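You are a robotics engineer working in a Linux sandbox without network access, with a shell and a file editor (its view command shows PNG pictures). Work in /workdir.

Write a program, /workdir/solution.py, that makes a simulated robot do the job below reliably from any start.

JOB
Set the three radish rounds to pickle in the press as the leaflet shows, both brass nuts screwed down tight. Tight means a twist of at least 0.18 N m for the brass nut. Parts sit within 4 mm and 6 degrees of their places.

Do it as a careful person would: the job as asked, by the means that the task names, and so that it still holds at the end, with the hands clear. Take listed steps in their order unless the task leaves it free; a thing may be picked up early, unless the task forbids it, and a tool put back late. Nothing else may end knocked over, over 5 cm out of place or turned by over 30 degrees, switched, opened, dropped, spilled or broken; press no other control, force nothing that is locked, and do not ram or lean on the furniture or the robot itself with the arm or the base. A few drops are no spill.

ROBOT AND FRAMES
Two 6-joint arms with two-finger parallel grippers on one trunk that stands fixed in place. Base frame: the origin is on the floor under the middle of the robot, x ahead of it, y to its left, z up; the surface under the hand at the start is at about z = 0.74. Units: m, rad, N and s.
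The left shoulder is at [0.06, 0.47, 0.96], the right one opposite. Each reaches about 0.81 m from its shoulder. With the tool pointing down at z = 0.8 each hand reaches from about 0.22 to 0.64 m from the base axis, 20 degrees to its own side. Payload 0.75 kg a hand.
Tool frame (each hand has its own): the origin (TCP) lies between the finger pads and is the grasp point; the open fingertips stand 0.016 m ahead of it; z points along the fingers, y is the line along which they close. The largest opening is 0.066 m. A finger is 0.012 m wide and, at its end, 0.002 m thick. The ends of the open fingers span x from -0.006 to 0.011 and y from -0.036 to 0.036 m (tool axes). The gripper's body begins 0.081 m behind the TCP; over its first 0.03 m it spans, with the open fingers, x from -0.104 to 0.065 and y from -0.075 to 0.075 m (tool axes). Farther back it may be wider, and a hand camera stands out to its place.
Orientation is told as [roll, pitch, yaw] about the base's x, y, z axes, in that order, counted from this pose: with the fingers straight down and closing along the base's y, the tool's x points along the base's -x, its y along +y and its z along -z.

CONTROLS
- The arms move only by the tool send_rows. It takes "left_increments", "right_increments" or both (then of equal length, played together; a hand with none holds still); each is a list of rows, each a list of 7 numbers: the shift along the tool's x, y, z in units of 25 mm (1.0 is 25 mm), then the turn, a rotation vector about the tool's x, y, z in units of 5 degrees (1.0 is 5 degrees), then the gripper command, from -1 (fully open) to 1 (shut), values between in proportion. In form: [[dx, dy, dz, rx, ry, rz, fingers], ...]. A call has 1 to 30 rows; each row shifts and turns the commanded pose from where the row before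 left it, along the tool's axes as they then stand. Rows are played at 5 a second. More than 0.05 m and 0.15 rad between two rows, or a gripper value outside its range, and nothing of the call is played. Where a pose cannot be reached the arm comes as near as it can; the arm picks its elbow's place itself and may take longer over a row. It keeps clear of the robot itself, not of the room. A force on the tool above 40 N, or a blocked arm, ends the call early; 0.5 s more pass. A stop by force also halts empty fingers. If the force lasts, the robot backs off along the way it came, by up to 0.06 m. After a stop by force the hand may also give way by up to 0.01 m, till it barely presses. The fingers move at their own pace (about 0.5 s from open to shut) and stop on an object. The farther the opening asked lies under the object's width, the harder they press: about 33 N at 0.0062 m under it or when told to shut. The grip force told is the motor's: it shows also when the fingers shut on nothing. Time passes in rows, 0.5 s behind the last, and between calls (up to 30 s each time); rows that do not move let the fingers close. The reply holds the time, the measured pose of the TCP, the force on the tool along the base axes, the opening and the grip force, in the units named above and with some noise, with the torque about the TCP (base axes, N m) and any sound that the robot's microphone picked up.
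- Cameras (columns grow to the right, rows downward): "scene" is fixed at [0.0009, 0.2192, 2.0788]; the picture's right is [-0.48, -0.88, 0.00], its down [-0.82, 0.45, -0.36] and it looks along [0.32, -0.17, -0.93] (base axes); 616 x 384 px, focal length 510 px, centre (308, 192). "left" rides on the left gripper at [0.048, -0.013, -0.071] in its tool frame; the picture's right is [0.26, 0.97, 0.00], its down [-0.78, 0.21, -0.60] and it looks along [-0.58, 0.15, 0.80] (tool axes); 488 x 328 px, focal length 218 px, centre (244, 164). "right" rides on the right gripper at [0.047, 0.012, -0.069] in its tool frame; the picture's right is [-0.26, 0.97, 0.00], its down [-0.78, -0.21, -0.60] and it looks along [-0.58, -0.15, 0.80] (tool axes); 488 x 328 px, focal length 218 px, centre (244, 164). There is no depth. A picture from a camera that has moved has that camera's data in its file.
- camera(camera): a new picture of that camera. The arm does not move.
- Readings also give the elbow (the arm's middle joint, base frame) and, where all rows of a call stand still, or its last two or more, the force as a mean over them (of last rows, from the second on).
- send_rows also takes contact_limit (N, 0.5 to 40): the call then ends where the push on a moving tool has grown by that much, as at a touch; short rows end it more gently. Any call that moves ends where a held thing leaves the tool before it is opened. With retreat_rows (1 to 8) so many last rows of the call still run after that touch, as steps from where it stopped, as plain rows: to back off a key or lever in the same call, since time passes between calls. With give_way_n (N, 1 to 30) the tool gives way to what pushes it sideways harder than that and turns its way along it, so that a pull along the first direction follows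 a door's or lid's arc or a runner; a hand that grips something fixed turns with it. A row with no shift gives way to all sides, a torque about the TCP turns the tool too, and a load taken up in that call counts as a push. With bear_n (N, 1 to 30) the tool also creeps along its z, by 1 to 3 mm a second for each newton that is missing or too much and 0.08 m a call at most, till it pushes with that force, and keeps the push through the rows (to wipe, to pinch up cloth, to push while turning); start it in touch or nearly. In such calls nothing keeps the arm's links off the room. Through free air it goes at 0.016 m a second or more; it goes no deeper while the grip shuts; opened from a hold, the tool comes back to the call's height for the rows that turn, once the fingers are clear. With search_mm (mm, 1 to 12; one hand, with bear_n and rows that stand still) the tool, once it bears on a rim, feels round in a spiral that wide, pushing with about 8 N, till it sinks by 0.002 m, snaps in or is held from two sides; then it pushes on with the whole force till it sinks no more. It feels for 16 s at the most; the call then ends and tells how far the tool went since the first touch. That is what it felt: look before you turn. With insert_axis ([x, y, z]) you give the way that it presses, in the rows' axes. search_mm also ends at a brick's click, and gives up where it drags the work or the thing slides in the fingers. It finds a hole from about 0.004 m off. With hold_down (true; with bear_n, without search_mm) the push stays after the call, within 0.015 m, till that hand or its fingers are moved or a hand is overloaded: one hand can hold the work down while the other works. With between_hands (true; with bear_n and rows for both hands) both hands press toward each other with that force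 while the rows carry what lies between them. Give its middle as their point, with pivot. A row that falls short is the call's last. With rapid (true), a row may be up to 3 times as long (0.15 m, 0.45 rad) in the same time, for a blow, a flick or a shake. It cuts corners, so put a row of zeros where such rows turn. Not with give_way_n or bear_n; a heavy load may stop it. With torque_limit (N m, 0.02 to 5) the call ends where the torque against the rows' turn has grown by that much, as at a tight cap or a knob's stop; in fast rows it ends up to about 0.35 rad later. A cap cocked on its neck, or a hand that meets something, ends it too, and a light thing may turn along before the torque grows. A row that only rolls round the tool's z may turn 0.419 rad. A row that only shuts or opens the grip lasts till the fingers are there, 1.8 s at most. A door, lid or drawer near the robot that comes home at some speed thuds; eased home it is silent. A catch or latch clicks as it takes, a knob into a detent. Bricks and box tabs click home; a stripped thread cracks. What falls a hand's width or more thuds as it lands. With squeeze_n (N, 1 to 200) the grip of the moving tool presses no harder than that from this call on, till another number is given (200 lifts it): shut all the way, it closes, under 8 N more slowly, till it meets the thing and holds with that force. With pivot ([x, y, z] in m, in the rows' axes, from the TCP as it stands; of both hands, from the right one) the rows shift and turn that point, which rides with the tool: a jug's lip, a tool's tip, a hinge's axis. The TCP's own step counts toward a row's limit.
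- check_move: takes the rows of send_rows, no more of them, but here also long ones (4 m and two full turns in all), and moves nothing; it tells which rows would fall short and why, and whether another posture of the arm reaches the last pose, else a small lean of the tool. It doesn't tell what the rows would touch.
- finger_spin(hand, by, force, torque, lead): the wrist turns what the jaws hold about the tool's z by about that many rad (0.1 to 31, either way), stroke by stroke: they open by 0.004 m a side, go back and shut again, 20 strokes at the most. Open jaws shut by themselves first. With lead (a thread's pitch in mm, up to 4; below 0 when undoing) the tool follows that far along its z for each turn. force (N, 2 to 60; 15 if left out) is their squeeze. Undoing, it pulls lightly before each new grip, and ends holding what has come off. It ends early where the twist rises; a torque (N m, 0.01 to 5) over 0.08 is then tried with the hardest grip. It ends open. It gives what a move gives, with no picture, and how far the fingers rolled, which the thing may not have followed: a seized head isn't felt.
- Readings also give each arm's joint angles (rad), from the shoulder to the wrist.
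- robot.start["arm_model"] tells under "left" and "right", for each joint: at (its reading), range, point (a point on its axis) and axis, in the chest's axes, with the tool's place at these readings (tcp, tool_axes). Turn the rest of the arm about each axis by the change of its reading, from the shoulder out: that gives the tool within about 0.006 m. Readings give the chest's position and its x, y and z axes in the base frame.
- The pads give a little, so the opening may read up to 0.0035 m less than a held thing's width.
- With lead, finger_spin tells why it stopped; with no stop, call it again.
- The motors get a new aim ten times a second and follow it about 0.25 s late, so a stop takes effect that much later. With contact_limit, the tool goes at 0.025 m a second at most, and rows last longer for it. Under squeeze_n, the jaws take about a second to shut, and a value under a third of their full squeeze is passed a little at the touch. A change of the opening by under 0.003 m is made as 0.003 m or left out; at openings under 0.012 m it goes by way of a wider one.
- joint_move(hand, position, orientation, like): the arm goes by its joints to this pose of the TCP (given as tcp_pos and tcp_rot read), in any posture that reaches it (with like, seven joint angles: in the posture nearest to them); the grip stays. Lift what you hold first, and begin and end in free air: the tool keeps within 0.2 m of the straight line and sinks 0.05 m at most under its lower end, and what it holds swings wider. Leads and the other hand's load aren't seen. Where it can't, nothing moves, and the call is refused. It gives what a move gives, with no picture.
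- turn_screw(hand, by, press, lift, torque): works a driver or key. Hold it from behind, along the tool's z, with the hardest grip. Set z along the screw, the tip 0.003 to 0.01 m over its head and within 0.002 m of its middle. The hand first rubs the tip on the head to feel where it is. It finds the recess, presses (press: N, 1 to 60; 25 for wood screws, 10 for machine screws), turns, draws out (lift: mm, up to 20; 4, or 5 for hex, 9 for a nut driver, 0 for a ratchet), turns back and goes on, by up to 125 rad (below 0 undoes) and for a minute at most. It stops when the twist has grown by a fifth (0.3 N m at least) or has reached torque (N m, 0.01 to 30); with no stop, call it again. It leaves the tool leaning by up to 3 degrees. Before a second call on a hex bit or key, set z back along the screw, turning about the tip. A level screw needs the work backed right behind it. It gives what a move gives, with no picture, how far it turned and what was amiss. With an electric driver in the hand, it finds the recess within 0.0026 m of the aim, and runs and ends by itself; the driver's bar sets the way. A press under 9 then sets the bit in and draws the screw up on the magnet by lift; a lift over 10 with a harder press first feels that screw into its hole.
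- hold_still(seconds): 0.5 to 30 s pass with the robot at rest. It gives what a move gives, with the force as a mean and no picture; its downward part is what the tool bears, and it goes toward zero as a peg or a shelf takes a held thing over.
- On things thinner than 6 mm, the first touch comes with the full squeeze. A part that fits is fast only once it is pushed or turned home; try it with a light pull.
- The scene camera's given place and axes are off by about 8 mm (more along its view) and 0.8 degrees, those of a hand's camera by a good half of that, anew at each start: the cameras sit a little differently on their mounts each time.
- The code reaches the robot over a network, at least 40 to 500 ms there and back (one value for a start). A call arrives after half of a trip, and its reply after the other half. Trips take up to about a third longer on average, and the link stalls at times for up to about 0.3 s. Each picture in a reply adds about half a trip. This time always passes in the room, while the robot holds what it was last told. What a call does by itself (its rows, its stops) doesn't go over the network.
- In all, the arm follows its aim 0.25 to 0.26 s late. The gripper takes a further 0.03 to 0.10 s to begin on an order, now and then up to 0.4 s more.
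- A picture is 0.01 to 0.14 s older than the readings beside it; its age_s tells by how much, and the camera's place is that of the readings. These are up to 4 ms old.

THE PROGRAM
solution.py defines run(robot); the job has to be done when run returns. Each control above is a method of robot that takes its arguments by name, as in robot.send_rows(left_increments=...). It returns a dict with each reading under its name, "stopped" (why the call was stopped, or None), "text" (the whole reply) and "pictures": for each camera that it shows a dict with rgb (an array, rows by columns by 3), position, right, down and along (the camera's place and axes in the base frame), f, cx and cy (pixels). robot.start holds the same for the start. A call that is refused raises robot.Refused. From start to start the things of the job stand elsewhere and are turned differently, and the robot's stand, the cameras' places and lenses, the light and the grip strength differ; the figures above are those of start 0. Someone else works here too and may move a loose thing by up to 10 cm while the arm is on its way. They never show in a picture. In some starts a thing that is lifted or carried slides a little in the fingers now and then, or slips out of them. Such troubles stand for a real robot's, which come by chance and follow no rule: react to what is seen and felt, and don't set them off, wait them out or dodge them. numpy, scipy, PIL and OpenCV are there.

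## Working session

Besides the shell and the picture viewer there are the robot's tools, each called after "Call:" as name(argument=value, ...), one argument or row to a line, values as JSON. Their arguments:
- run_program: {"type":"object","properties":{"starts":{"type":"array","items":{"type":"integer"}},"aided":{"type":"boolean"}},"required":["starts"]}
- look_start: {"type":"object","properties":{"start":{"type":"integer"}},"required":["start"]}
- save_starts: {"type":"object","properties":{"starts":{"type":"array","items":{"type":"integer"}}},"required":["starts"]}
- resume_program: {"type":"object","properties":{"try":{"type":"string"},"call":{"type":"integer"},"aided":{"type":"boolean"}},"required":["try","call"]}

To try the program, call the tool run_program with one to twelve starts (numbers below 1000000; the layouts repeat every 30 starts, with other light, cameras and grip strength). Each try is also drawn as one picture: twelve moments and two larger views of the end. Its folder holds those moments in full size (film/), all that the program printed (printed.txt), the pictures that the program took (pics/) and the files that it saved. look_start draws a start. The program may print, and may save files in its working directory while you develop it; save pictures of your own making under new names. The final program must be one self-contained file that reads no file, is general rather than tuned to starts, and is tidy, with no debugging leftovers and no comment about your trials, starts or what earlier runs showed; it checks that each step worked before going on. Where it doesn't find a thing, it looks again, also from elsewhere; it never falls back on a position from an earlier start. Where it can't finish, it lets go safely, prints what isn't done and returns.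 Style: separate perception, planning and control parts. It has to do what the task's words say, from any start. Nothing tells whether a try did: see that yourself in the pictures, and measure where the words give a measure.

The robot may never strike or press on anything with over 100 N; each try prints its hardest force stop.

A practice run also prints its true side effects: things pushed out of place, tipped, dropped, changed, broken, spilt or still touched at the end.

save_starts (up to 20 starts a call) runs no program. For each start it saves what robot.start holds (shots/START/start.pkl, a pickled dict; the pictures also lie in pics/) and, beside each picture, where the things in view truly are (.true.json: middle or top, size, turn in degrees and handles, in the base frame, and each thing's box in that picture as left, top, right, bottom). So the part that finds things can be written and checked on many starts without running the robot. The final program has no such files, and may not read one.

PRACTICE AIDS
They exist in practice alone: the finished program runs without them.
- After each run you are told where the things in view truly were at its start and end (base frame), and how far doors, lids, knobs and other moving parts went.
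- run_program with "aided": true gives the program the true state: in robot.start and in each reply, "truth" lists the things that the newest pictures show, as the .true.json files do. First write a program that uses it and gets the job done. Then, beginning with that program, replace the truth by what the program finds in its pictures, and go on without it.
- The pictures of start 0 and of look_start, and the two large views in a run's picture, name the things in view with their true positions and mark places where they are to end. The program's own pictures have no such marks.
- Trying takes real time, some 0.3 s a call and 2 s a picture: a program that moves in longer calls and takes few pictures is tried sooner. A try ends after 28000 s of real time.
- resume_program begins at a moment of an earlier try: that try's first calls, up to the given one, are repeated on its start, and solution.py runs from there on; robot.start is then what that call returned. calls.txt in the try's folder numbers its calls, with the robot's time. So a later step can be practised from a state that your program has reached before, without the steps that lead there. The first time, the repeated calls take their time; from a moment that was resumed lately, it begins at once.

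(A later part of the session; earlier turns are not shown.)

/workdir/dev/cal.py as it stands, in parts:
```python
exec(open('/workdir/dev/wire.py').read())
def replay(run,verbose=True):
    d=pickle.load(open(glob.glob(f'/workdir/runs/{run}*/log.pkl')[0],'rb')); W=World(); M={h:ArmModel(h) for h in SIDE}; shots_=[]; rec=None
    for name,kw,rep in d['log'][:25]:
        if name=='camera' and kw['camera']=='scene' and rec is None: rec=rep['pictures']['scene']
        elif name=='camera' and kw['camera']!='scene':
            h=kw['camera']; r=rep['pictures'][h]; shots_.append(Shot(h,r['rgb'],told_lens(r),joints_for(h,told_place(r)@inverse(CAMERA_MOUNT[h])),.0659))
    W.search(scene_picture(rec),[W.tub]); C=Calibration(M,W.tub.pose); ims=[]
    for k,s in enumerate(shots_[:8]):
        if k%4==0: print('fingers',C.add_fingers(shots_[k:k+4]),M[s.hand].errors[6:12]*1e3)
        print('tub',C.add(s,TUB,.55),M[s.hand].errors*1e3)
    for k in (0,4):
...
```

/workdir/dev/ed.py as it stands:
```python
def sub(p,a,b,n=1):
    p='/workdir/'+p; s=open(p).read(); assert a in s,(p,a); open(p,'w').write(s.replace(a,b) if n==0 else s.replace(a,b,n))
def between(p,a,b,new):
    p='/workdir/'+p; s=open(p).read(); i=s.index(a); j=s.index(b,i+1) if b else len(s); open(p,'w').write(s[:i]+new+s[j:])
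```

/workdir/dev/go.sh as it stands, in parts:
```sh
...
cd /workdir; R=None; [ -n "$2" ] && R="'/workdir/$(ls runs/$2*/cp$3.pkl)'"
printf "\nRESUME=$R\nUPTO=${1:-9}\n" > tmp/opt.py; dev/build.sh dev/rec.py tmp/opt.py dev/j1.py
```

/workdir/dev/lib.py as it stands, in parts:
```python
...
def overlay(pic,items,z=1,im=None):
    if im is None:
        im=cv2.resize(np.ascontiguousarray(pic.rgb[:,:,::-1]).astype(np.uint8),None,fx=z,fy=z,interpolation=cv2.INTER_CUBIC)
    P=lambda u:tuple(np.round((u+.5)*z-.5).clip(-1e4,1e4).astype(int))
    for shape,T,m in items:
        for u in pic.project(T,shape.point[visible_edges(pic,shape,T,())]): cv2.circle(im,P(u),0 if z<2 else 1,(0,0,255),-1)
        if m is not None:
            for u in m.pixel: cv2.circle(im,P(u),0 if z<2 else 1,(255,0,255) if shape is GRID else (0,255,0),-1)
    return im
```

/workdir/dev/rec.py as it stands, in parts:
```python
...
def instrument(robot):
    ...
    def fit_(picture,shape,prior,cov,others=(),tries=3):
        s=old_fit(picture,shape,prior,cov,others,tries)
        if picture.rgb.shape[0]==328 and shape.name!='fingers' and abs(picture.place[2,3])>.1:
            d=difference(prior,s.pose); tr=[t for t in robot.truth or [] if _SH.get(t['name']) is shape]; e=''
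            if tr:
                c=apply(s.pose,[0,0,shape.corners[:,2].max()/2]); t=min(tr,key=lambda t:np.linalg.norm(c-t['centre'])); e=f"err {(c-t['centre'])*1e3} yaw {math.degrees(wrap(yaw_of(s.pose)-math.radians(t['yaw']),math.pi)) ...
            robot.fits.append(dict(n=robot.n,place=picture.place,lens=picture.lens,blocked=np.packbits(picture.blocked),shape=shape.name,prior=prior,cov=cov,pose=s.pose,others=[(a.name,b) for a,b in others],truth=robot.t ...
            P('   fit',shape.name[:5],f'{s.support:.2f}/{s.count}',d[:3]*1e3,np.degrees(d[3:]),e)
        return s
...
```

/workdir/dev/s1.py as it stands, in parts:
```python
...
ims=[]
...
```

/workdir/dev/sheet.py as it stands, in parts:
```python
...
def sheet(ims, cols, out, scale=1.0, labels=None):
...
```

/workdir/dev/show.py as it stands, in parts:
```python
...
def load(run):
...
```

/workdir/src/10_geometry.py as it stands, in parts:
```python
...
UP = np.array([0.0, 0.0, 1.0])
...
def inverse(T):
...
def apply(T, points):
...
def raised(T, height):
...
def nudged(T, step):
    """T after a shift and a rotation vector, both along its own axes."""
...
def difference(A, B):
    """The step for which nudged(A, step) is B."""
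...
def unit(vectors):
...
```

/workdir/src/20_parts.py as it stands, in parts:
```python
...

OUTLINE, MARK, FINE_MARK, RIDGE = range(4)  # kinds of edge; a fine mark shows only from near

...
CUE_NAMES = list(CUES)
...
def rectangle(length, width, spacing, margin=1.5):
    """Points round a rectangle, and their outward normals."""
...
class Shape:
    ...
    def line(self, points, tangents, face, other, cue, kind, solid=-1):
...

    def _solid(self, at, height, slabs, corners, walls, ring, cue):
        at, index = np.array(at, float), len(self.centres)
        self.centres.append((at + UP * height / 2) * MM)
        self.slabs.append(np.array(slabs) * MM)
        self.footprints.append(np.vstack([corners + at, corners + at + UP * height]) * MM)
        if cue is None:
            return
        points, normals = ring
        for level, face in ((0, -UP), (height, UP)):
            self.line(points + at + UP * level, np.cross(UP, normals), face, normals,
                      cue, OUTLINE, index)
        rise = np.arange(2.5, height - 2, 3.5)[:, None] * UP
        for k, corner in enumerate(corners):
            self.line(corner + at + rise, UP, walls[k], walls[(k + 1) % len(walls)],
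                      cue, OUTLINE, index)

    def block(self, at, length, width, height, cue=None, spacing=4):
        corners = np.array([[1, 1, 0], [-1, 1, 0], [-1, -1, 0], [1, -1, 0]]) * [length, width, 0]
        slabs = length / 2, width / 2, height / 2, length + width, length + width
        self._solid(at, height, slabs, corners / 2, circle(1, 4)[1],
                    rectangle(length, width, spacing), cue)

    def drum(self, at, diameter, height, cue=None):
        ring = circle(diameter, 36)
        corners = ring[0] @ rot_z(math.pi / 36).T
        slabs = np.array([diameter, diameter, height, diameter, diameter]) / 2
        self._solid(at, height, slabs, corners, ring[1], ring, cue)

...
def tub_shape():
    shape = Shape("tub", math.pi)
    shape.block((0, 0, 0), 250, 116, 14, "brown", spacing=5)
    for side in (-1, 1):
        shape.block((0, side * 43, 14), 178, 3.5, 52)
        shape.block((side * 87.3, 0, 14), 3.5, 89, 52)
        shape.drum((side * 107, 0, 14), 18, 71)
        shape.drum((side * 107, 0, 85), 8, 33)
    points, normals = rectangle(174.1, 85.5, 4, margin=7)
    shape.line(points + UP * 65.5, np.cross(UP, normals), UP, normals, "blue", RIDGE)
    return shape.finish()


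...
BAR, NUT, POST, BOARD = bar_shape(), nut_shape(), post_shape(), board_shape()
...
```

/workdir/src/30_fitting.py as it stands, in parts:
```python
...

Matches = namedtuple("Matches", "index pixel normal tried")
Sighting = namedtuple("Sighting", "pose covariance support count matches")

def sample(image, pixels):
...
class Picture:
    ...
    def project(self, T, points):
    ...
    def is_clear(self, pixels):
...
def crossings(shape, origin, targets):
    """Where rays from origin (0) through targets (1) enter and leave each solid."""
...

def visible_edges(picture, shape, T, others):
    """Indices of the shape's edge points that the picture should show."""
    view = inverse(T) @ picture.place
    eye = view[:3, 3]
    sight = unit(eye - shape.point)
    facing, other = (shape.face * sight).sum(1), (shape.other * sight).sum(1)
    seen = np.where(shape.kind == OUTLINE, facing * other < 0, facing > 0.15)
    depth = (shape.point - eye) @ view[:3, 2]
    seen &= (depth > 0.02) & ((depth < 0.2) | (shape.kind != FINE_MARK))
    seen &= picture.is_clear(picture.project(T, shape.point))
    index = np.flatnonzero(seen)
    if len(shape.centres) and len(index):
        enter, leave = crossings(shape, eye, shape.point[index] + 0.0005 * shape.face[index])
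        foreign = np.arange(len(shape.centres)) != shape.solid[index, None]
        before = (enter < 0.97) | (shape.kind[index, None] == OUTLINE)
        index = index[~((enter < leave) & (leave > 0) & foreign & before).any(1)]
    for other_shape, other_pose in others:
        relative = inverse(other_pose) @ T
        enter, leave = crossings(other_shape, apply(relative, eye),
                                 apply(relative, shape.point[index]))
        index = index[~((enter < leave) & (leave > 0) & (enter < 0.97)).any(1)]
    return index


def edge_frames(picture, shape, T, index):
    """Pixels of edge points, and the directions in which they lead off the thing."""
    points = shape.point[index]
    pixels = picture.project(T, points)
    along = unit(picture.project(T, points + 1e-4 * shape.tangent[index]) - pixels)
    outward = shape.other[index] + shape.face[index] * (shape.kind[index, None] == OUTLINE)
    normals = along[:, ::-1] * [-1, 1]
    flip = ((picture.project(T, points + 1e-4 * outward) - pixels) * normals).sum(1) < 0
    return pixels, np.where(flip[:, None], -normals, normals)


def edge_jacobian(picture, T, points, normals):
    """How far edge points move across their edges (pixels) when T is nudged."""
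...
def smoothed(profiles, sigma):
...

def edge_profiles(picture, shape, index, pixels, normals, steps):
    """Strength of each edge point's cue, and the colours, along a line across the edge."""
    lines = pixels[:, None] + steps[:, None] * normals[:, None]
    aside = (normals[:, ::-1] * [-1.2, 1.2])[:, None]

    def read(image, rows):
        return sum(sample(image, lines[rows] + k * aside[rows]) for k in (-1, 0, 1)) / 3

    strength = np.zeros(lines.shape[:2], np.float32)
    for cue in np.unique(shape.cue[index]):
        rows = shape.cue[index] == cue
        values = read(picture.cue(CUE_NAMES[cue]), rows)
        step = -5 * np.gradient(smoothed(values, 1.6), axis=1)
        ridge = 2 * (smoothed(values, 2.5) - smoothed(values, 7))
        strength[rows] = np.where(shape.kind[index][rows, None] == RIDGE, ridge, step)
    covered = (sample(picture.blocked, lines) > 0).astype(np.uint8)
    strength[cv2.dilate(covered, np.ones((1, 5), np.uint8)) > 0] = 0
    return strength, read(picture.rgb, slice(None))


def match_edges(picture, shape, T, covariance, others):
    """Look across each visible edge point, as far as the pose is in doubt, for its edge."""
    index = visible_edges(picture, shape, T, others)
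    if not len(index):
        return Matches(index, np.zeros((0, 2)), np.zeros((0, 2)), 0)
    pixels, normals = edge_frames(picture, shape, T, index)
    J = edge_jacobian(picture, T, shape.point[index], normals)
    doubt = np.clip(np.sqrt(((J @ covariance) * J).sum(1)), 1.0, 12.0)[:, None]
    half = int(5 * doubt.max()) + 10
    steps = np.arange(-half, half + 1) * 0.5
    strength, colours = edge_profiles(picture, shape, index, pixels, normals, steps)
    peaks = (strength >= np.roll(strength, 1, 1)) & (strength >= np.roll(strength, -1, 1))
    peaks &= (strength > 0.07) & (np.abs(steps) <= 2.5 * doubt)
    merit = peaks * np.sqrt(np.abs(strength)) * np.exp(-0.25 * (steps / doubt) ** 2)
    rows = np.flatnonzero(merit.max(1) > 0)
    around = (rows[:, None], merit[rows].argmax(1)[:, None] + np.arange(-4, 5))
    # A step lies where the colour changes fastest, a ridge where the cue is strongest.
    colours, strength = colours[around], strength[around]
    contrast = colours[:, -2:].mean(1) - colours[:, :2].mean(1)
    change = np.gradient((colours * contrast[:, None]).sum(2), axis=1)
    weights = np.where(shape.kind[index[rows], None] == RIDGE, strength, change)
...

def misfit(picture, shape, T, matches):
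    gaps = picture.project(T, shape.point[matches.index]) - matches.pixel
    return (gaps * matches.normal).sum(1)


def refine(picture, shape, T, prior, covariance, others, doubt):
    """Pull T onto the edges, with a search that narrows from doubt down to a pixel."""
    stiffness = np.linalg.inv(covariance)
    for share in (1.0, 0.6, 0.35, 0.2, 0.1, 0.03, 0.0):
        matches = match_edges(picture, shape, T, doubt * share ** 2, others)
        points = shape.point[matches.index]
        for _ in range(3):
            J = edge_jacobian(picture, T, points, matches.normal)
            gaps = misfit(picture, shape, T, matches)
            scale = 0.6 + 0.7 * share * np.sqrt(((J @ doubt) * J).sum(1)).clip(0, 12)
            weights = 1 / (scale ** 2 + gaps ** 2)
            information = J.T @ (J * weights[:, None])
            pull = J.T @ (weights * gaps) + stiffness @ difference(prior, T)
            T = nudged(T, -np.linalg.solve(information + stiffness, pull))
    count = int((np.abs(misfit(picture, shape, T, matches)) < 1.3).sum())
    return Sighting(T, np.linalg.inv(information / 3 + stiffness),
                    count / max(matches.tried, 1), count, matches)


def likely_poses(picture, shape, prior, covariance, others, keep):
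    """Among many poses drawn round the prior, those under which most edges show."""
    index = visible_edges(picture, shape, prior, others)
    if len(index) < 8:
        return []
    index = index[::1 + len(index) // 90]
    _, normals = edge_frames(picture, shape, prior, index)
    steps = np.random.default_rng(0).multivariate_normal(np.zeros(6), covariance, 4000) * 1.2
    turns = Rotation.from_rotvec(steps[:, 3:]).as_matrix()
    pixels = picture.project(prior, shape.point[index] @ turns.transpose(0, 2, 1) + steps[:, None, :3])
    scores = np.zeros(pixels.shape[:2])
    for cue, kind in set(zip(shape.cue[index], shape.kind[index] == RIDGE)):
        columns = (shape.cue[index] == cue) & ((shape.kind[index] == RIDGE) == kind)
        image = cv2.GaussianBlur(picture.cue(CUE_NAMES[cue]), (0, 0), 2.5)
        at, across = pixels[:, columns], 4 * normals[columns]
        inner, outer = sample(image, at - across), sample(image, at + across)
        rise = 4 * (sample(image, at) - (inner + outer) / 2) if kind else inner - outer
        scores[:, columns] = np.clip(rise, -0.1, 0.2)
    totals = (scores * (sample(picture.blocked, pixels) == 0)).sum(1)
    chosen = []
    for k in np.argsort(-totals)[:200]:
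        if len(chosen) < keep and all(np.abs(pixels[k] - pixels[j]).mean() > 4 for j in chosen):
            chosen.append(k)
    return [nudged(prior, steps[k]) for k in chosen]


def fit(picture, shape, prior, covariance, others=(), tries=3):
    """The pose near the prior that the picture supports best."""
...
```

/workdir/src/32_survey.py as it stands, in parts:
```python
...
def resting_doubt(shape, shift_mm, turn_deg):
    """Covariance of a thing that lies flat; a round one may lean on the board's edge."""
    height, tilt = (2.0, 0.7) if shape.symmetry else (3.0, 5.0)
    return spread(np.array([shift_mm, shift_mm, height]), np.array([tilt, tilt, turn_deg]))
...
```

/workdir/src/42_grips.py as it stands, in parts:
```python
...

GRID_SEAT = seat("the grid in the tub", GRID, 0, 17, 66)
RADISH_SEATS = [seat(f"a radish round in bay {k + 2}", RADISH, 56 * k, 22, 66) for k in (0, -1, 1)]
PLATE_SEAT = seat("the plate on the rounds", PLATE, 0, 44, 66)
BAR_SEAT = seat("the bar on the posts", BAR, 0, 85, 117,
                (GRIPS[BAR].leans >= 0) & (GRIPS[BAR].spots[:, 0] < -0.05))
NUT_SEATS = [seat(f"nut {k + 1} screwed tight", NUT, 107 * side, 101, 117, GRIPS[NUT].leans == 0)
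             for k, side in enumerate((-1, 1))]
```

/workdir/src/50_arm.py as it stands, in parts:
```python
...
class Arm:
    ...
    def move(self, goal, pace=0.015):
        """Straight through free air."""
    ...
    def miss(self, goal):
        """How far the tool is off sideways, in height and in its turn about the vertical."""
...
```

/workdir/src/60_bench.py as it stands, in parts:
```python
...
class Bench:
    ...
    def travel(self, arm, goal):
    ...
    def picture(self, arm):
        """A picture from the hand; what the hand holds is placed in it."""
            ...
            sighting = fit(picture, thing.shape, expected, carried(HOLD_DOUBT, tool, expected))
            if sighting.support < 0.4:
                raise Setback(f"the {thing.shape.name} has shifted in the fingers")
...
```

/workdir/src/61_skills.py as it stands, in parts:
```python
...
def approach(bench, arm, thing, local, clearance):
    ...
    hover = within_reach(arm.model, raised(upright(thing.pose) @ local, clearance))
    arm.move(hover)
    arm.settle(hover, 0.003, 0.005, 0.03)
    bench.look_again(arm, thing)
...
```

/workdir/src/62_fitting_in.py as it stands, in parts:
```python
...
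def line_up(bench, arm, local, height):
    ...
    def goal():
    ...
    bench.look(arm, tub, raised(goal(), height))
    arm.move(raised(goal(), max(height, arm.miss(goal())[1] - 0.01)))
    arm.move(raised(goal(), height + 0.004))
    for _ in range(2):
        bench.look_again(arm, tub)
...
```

View /workdir/tmp/a.png

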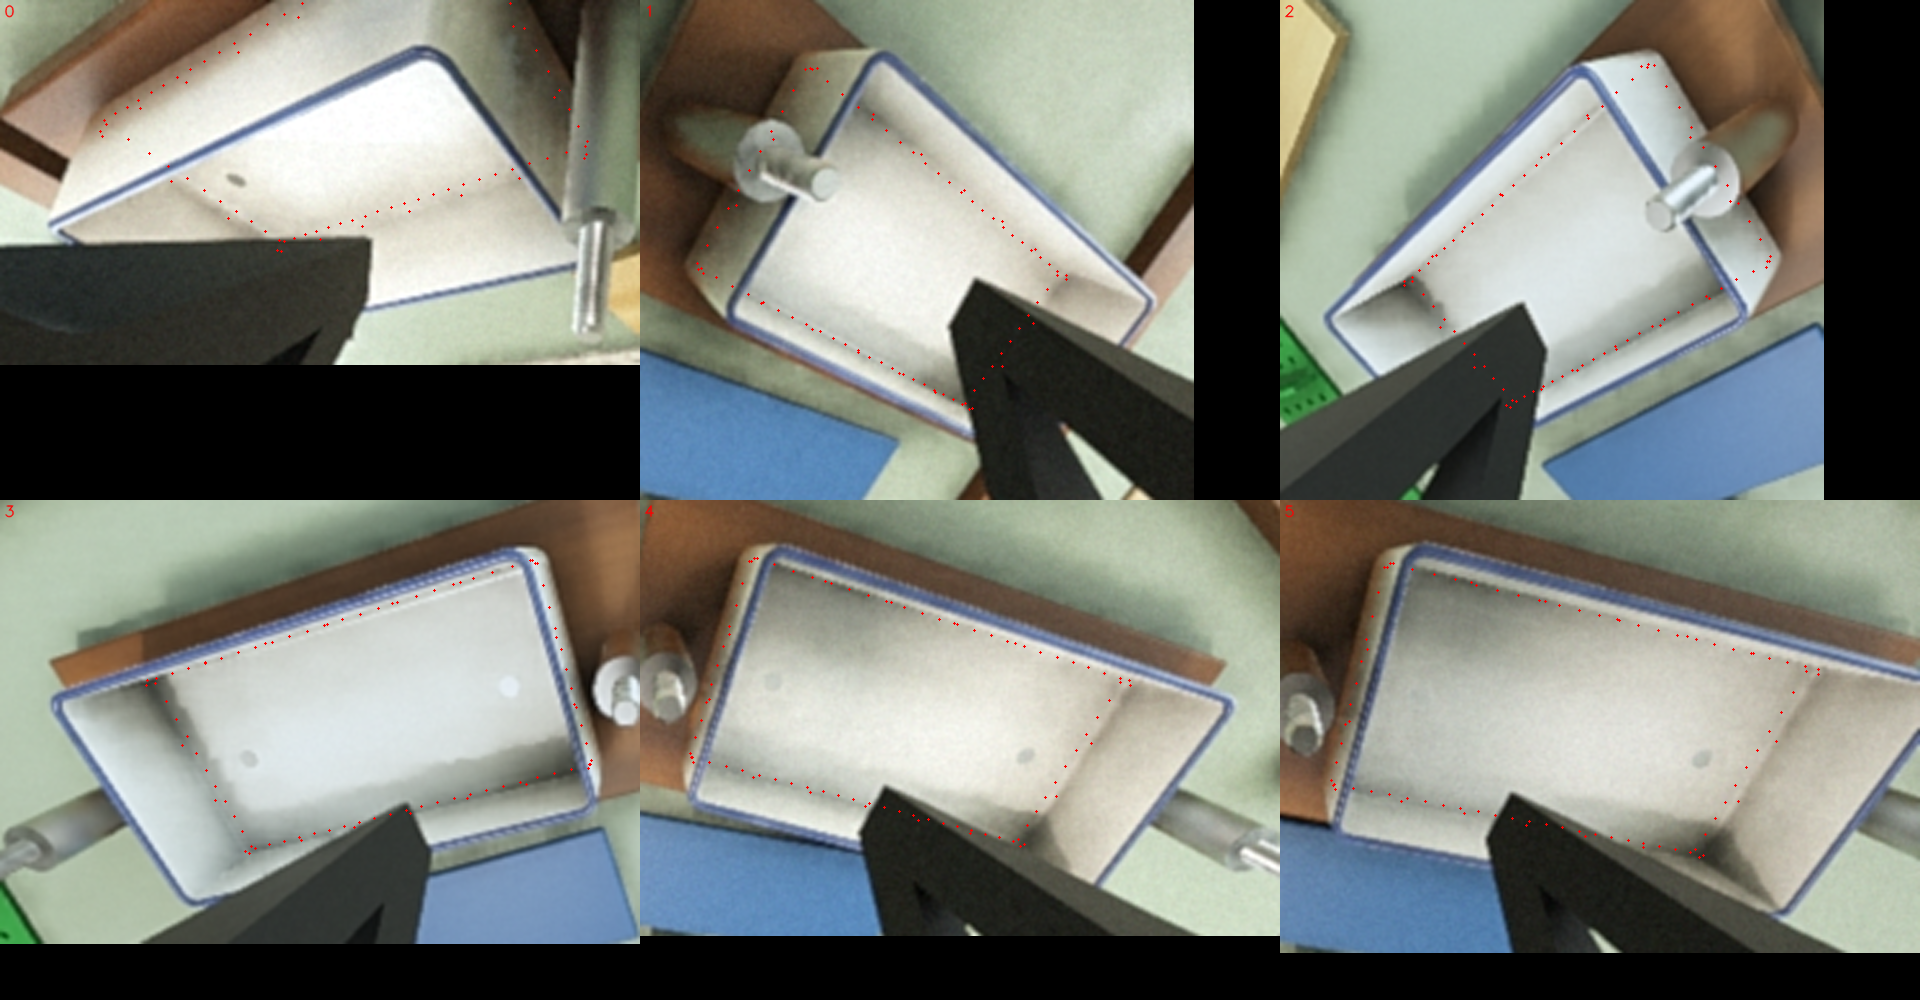

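```bash
cd /workdir; cat dev/s1.py; python - <<'E'
exec(open('/workdir/dev/ed.py').read())
sub('src/20_parts.py','''    for side in (-1, 1):
        shape.block((0, side * 43''','''    shape.block((0, 0, 14), 171, 82, 8)
    for side in (-1, 1):
        shape.block((0, side * 43''')
sub('src/42_grips.py','GRID, 0, 17, 66','GRID, 0, 22, 66'); sub('src/42_grips.py','56 * k, 22, 66','56 * k, 27, 66'); sub('src/42_grips.py','PLATE, 0, 44, 66','PLATE, 0, 49, 66')
sub('src/42_grips.py','BAR, 0, 85, 117','BAR, 0, 89, 117'); sub('src/42_grips.py','107 * side, 101, 117','107 * side, 105, 117')
sub('src/61_skills.py','    arm.move(hover)\n','    bench.travel(arm, hover)\n')
sub('src/62_fitting_in.py','''    arm.move(raised(goal(), max(height, arm.miss(goal())[1] - 0.01)))
    arm.move(raised(goal(), height + 0.004))
''','''    bench.travel(arm, raised(goal(), height + 0.004))
''')
sub('src/30_fitting.py','"index pixel normal tried"','"index pixel normal worth tried"')
between('src/30_fitting.py','def edge_profiles','def misfit','''def edge_profiles(picture, shape, index, pixels, normals, steps):
    """Along a line across each edge point: its cue's strength, plain contrast, and the colours."""
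    lines = pixels[:, None] + steps[:, None] * normals[:, None]
    aside = (normals[:, ::-1] * [-1.2, 1.2])[:, None]

    def read(image, rows):
        return sum(sample(image, lines[rows] + k * aside[rows]) for k in (-1, 0, 1)) / 3

    def fall(values):
        return -5 * np.gradient(smoothed(values, 1.6), axis=1)

    ridges, strength = shape.kind[index, None] == RIDGE, np.zeros(lines.shape[:2], np.float32)
    for cue in np.unique(shape.cue[index]):
        rows = shape.cue[index] == cue
        values = read(picture.cue(CUE_NAMES[cue]), rows)
        strength[rows] = np.where(ridges[rows], 2 * (smoothed(values, 2.5) - smoothed(values, 7)), fall(values))
    colours = read(picture.rgb, slice(None))
    contrast = np.linalg.norm(fall(np.log(colours + 20)), axis=2) * (~ridges & (strength > -0.07))
    clear = cv2.dilate(sample(picture.blocked, lines), np.ones((1, 5), np.uint8)) == 0
    return strength * clear, contrast * clear, colours


def peak_merits(strength, least, offsets):
    """Peaks of the profiles, the strong and the near ones first; offsets are in standard deviations."""
    peaks = (strength >= np.roll(strength, 1, 1)) & (strength >= np.roll(strength, -1, 1))
    peaks &= (strength > least) & (np.abs(offsets) <= 2.5)
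    return peaks * np.sqrt(np.abs(strength)) * np.exp(-0.25 * offsets ** 2)


def match_edges(picture, shape, T, covariance, others):
    """Look across each visible edge point, as far as the pose is in doubt, for its edge.

    Where glare or shade hides the thing's colour, any sharp edge will do, but is worth less.
    """
    index = visible_edges(picture, shape, T, others)
    if not len(index):
        return Matches(index, np.zeros((0, 2)), np.zeros((0, 2)), np.zeros(0), 0)
    pixels, normals = edge_frames(picture, shape, T, index)
    J = edge_jacobian(picture, T, shape.point[index], normals)
    doubt = np.clip(np.sqrt(((J @ covariance) * J).sum(1)), 1.0, 12.0)[:, None]
    half = int(5 * doubt.max()) + 10
    steps = np.arange(-half, half + 1) * 0.5
    strength, contrast, colours = edge_profiles(picture, shape, index, pixels, normals, steps)
    merit = peak_merits(strength, 0.07, steps / doubt)
    typical = merit.any(1)
    merit = np.where(typical[:, None], merit, peak_merits(contrast, 0.25, steps / doubt))
    rows = np.flatnonzero(merit.any(1))
    around = (rows[:, None], merit[rows].argmax(1)[:, None] + np.arange(-4, 5))
    # A step lies where the colour changes fastest, a ridge where the cue is strongest.
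    colours, strength = colours[around], strength[around]
    jump = colours[:, -2:].mean(1) - colours[:, :2].mean(1)
    change = np.gradient((colours * jump[:, None]).sum(2), axis=1)
    weights = np.where(shape.kind[index[rows], None] == RIDGE, strength, change)
    weights = np.maximum(weights - 0.3 * weights.max(1, keepdims=True), 1e-6)
    offsets = (weights * steps[around[1]]).sum(1) / weights.sum(1)
    found = pixels[rows] + offsets[:, None] * normals[rows]
    return Matches(index[rows], found, normals[rows], np.where(typical[rows], 1.0, 0.6), len(index))


''')
sub('src/30_fitting.py','weights = 1 / (scale ** 2 + gaps ** 2)','weights = matches.worth ** 2 / (scale ** 2 + gaps ** 2)')
sub('src/30_fitting.py','count = int((np.abs(misfit(picture, shape, T, matches)) < 1.3).sum())','count = matches.worth[np.abs(misfit(picture, shape, T, matches)) < 1.3].sum()')
sub('src/32_survey.py','(2.0, 0.7) if shape.symmetry','(1.5, 0.6) if shape.symmetry')
sub('dev/rec.py',"{s.support:.2f}/{s.count}","{s.support:.2f}/{s.count:.0f}")
open('/workdir/dev/refit.py','w').write('''exec(open('/workdir/dev/wire.py').read())
def refit(f,**k):
    p=f['pic']; s=fit(p,f['shape'],f['prior'],f['cov'],f['others'],**k); return s
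if __name__=='__main__':
    d=load(sys.argv[1]); ns=eval(sys.argv[2]) if len(sys.argv)>2 else None; ims=[]
    for f in d['fits']:
        if ns and f['n'] not in ns: continue
        s=refit(f); e=np.abs(apply(s.pose-f['pose'],f['shape'].corners)).max()*1e3
        if ns or e>1: print(f['n'],f['shape'].name,f'{s.support:.2f}/{s.count:.0f}','change',round(e,1),difference(f['prior'],s.pose)*[1e3,1e3,1e3,57,57,57]); ims.append(overlay(f['pic'],[(f['shape'],s.pose,s.matches)],1.3))
    if ims: sheet(ims,3,'/workdir/tmp/a.png',1,list(range(len(ims))))
''')
E
python dev/refit.py 018_start21; python dev/refit.py 018_start7 "[26,32,41,43]"
```

```text
exec(open('/workdir/dev/lib.py').read())
recs=[(int(f.split('start')[1].split('/')[0]),pickle.load(open(f,'rb'))['scene']) for f in sorted(glob.glob('runs/01[04]*/log.pkl'))]
recs+=[(s,pickle.load(open(f'shots/{s}/start.pkl','rb'))['pictures']['scene']) for s in range(30)]
ims=[]
for s,r in recs:
    t0=time.time(); W=World(); W.search(scene_picture(r),[W.tub]); tr=start_truth(s); tub=[T for sh,T in tr if sh is TUB][0]
    if W.tub.pose is None or np.linalg.norm((W.tub.pose-tub)[:2,3])>.06: print(s,'no tub',W.tub.pose is None); continue
    if abs(wrap(yaw_of(tub)-yaw_of(W.tub.pose)))>1: tub=tub@pose(rotation=rot_z(math.pi))
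    e0=(W.tub.pose-tub)[:2,3]*1e3; p=scene_picture(r,scene_correction(r,W.tub.pose,tub)); W.tub.pose=tub; W.search(p,W.things); W.chart(p); o=[]
    for t in W.things[1:]:
        if t.pose is None: o.append(t.shape.name[:2]+'-'); continue
        d,T=min(((np.linalg.norm((T-t.pose)[:2,3]),T) for sh,T in tr if sh is t.shape),key=lambda x:x[0]); o.append(f'{t.shape.name[:2]}{d*1e3:.0f}')
    print(s,e0.round(),*o,round(time.time()-t0,1))
    v=TopView(p); im=sample(r['rgb'],p.project(np.eye(4),v.points))[:,:,::-1].copy(); im[W.clutter>0]//=2; im[W.bare,0]=255; ims.append(im[::-1,::-1].copy())
sheet(ims[:4]+ims[-8:],4,'tmp/a.png')
26 bar 0.90/205 change 0.0 [11.97 -2.28 -8.46 -0.02 -2.08  0.82]
32 bar 1.00/158 change 0.0 [-5.05  2.2   5.35 -0.44  1.96 -0.86]
41 bar 0.98/142 change 0.0 [-2.2   0.34  0.3  -0.34 -0.76  0.08]
43 bar 0.42/61 change 1.0 [-1.11  0.05  0.3   0.03 -0.08  0.03]
```

```bash
cd /workdir; python - <<'E'
exec(open('/workdir/dev/refit.py').read().split("if __name__")[0])
d=load('018_start7'); ims=[]
for f in d['fits']:
    if f['n'] not in (26,43): continue
    s=refit(f); ims.append(overlay(f['pic'],[(BAR,s.pose,s.matches)],2))
    if f['n']==26:
        print(np.sqrt(np.diag(f['cov']))*1e3)
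        for T in [f['prior'],nudged(f['prior'],[.007,0,0,0,0,0])]+likely_poses(f['pic'],BAR,f['prior'],f['cov'],f['others'],6):
            s=refine(f['pic'],BAR,T,f['prior'],f['cov'],f['others'],f['cov']/6); print(difference(f['prior'],T)*[1e3,1e3,1e3,57,57,57],round(s.support,2),s.count,difference(f['prior'],s.pose)*[1e3,1e3,1e3,57,57,57])
sheet(ims,2,'/workdir/tmp/a.png',1,[0,1])
E
```

```text
[ 6.    6.    2.   12.22 12.22 69.81]
[0. 0. 0. 0. 0. 0.] 0.9 203.0 [ 4.74 -2.01 -7.4  -1.18 -2.6   0.95]
[7. 0. 0. 0. 0. 0.] 0.89 204.0 [11.96 -2.28 -8.47  0.03 -2.08  0.82]
[ 1.37  0.52 -0.92 -0.72 -0.1   0.13] 0.9 203.0 [ 4.73 -2.01 -7.4  -1.17 -2.6   0.95]
[-7.26  0.33 -0.27  0.86  0.68 -0.33] 0.9 203.0 [ 4.72 -2.   -7.39 -1.17 -2.6   0.95]
[12.94  0.11 -3.76 -1.07  0.45  0.15] 0.9 205.0 [11.97 -2.28 -8.46 -0.02 -2.08  0.82]
[23.45 -0.63 -1.37  0.12  0.35 -0.93] 0.75 172.0 [27.38 -2.27 -8.32 -0.25 -1.85  0.74]
[-18.95  -0.6   -2.1    0.6   -0.51   0.12] 0.77 156.0 [-15.68  -2.64  -9.22  -0.46  -2.21   0.83]
```

View /workdir/tmp/a.png

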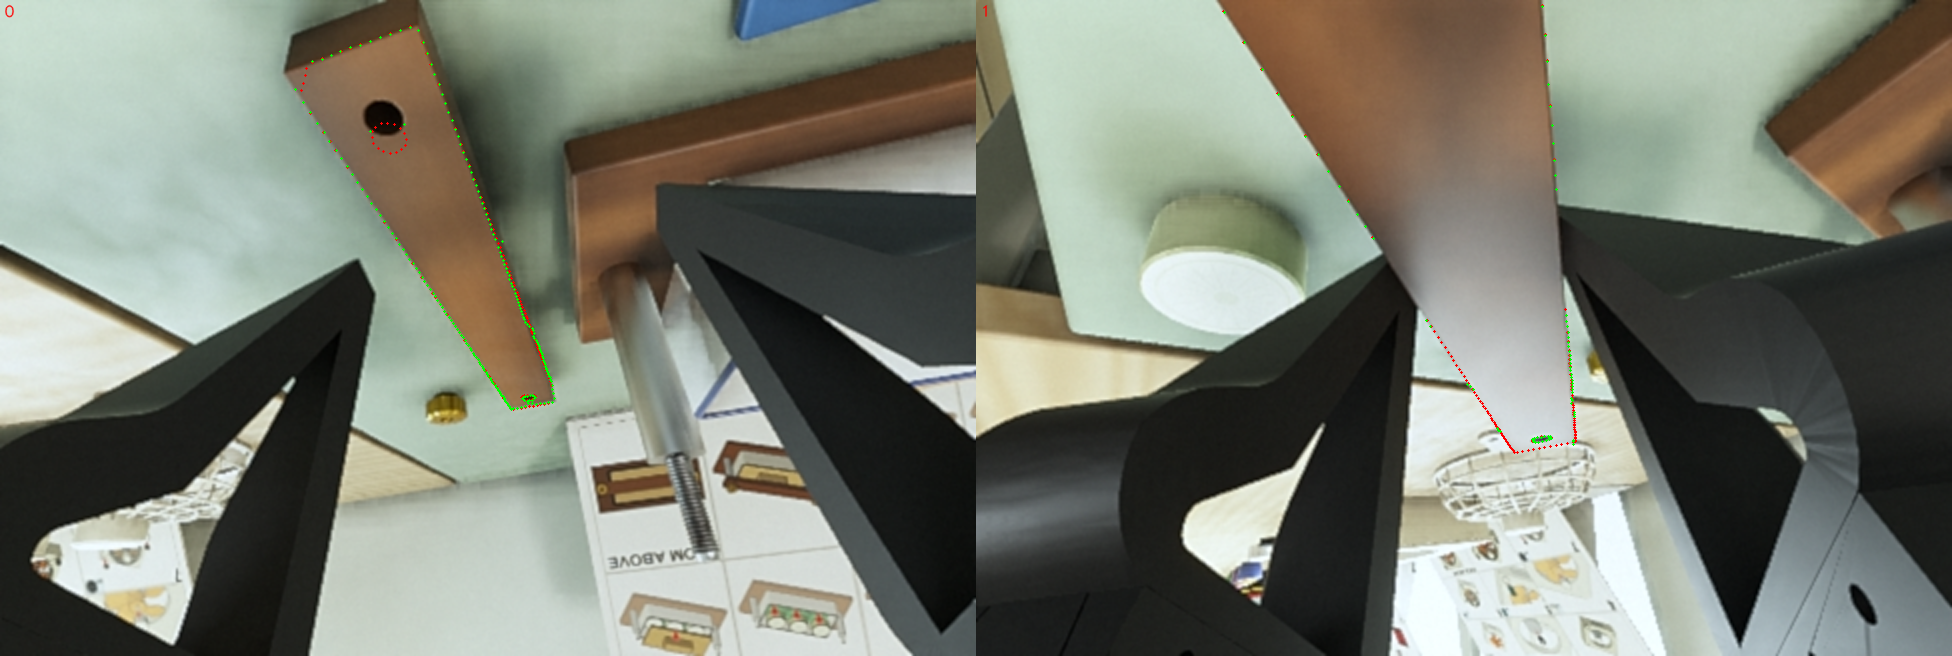

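```bash
cd /workdir; python - <<'E'
exec(open('/workdir/dev/ed.py').read())
between('src/30_fitting.py','def visible_edges','def edge_frames','''def visible_edges(picture, shape, T, others):
    """Indices of the edge points that the picture should show, and which of them are creases.

    A crease has the thing itself on both sides.
    """
    view = inverse(T) @ picture.place
    eye = view[:3, 3]
    sight = unit(eye - shape.point)
    facing, other = (shape.face * sight).sum(1), (shape.other * sight).sum(1)
    creases = (shape.kind == CORNER) & (np.minimum(facing, other) > 0.08)
    seen = np.where(shape.kind <= OUTLINE, facing * other < 0, facing > 0.15) | creases
    depth = (shape.point - eye) @ view[:3, 2]
    seen &= (depth > 0.02) & ((depth < NEAR) | (shape.kind != FINE_MARK))
    index = np.flatnonzero(seen & picture.is_clear(picture.project(T, shape.point)))
    if len(shape.centres) and len(index):
        enter, leave = crossings(shape, eye, shape.point[index] + 0.0005 * shape.face[index])
        hits = (enter < leave) & (leave > 0) & (np.arange(len(shape.centres)) != shape.solid[index, None])
        creases[index] |= hits.any(1) & (shape.kind[index] <= OUTLINE)
        index = index[~(hits & (enter < 0.99)).any(1)]
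    index = index[~creases[index] | (depth[index] < 2 * NEAR)]
    for other_shape, other_pose in others:
        relative = inverse(other_pose) @ T
        enter, leave = crossings(other_shape, apply(relative, eye),
                                 apply(relative, shape.point[index]))
        index = index[~((enter < leave) & (leave > 0) & (enter < 0.97)).any(1)]
    return index, creases[index]


def telling_edges(picture, shape, T, others):
    index, creases = visible_edges(picture, shape, T, others)
    return index[~creases]


''')
sub('src/30_fitting.py','(shape.kind[index, None] == OUTLINE)\n    normals','(shape.kind[index, None] <= OUTLINE)\n    normals')
sub('src/30_fitting.py','Matches = namedtuple("Matches", "index pixel normal worth tried")','NEAR = 0.2\nMatches = namedtuple("Matches", "index pixel normal worth crease tried")')
sub('src/30_fitting.py','''    index = visible_edges(picture, shape, T, others)
    if not len(index):
        return Matches(index, np.zeros((0, 2)), np.zeros((0, 2)), np.zeros(0), 0)''','''    index, creases = visible_edges(picture, shape, T, others)
    if not len(index):
        return Matches(index, np.zeros((0, 2)), np.zeros((0, 2)), np.zeros(0), creases, 0)''')
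sub('src/30_fitting.py','''    typical = merit.any(1)
    merit = np.where(typical[:, None], merit, peak_merits(contrast, 0.25, steps / doubt))''','''    typical = merit.any(1) & ~creases
    contrast *= creases[:, None] | (strength > -0.07) & (shape.kind[index, None] != RIDGE)
    merit = np.where(typical[:, None], merit, peak_merits(contrast, 0.18, steps / doubt))''')
sub('src/30_fitting.py',' * (~ridges & (strength > -0.07))','')
sub('src/30_fitting.py','''np.where(typical[rows], 1.0, 0.6), len(index))''','''np.where(typical[rows], 1.0, 0.6),
                   creases[rows], (~creases).sum())''')
sub('src/30_fitting.py','''    count = matches.worth[np.abs(misfit(picture, shape, T, matches)) < 1.3].sum()
    return Sighting(T, np.linalg.inv(information / 3 + stiffness),
                    count / max(matches.tried, 1), count, matches)''','''    worth = matches.worth * (np.abs(misfit(picture, shape, T, matches)) < 1.3)
    return Sighting(T, worth[~matches.crease].sum() / max(matches.tried, 1), worth.sum(), matches)''')
sub('src/30_fitting.py','"pose covariance support count matches"','"pose support count matches"')
sub('src/30_fitting.py','index = visible_edges(picture, shape, prior, others)','index = telling_edges(picture, shape, prior, others)')
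sub('src/41_room.py','visible_edges(','telling_edges('); sub('src/60_bench.py','visible_edges(','telling_edges(')
sub('dev/lib.py','visible_edges(pic,shape,T,())]','visible_edges(pic,shape,T,())[0]]')
sub('src/60_bench.py','sighting.support < 0.4:','sighting.support < 0.3:')
sub('src/20_parts.py','OUTLINE, MARK, FINE_MARK, RIDGE = range(4)  # kinds of edge; a fine mark shows only from near','''# Kinds of edge: of a block, of a drum, of a patch, of one that shows only from near, and a line.
CORNER, OUTLINE, MARK, FINE_MARK, RIDGE = range(5)''')
sub('src/20_parts.py','def _solid(self, at, height, slabs, corners, walls, ring, cue):','def _solid(self, at, height, slabs, corners, walls, ring, cue, kind):')
sub('src/20_parts.py','''            self.line(points + at + UP * level, np.cross(UP, normals), face, normals,
                      cue, OUTLINE, index)''','''            self.line(points + at + UP * level, np.cross(UP, normals), face, normals, cue, kind, index)''')
sub('src/20_parts.py','''            self.line(corner + at + rise, UP, walls[k], walls[(k + 1) % len(walls)],
                      cue, OUTLINE, index)''','''            self.line(corner + at + rise, UP, walls[k], walls[(k + 1) % len(walls)], cue, kind, index)''')
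sub('src/20_parts.py','rectangle(length, width, spacing), cue)','rectangle(length, width, spacing), cue, CORNER)')
sub('src/20_parts.py','ring[1], ring, cue)','ring[1], ring, cue, OUTLINE)')
E
python dev/refit.py 018_start21; python dev/refit.py 018_start7 "[26,32,41,43]"; cp tmp/a.png tmp/b.png; python dev/refit.py 016 "[28,37,42,60,76,66]"
```

```text
158 grid 0.76/188 change 4.2 [ 2.17 -0.07  0.81 -0.02 -0.28 -0.02]
26 bar 0.89/213 change 0.9 [11.68 -2.23 -8.15 -0.87 -1.96  0.76]
32 bar 1.00/158 change 0.0 [-5.05  2.2   5.35 -0.44  1.96 -0.86]
41 bar 0.98/142 change 0.0 [-2.2   0.34  0.3  -0.34 -0.76  0.08]
43 bar 0.50/71 change 1.8 [-2.28 -0.02  0.4  -0.11 -0.2   0.01]
28 grid 0.98/302 change 0.5 [ 7.24  0.34 -2.09  0.41 -0.26  0.23]
37 plate 0.97/159 change 0.4 [ 7.33 -2.53  1.07 -1.82 -0.03  0.65]
42 plate 1.00/133 change 2.1 [ 4.24  2.03  1.69 -1.17 -0.68  0.41]
60 tub 0.96/175 change 0.0 [-0.53  0.6   0.5   0.31  0.37  0.22]
66 nut 0.92/57 change 1.1 [-2.76 -0.92 -1.36  1.16  5.25  0.27]
76 tub 0.96/127 change 0.1 [-1.13 -1.96 -1.1  -0.36  0.37 -0.29]
```

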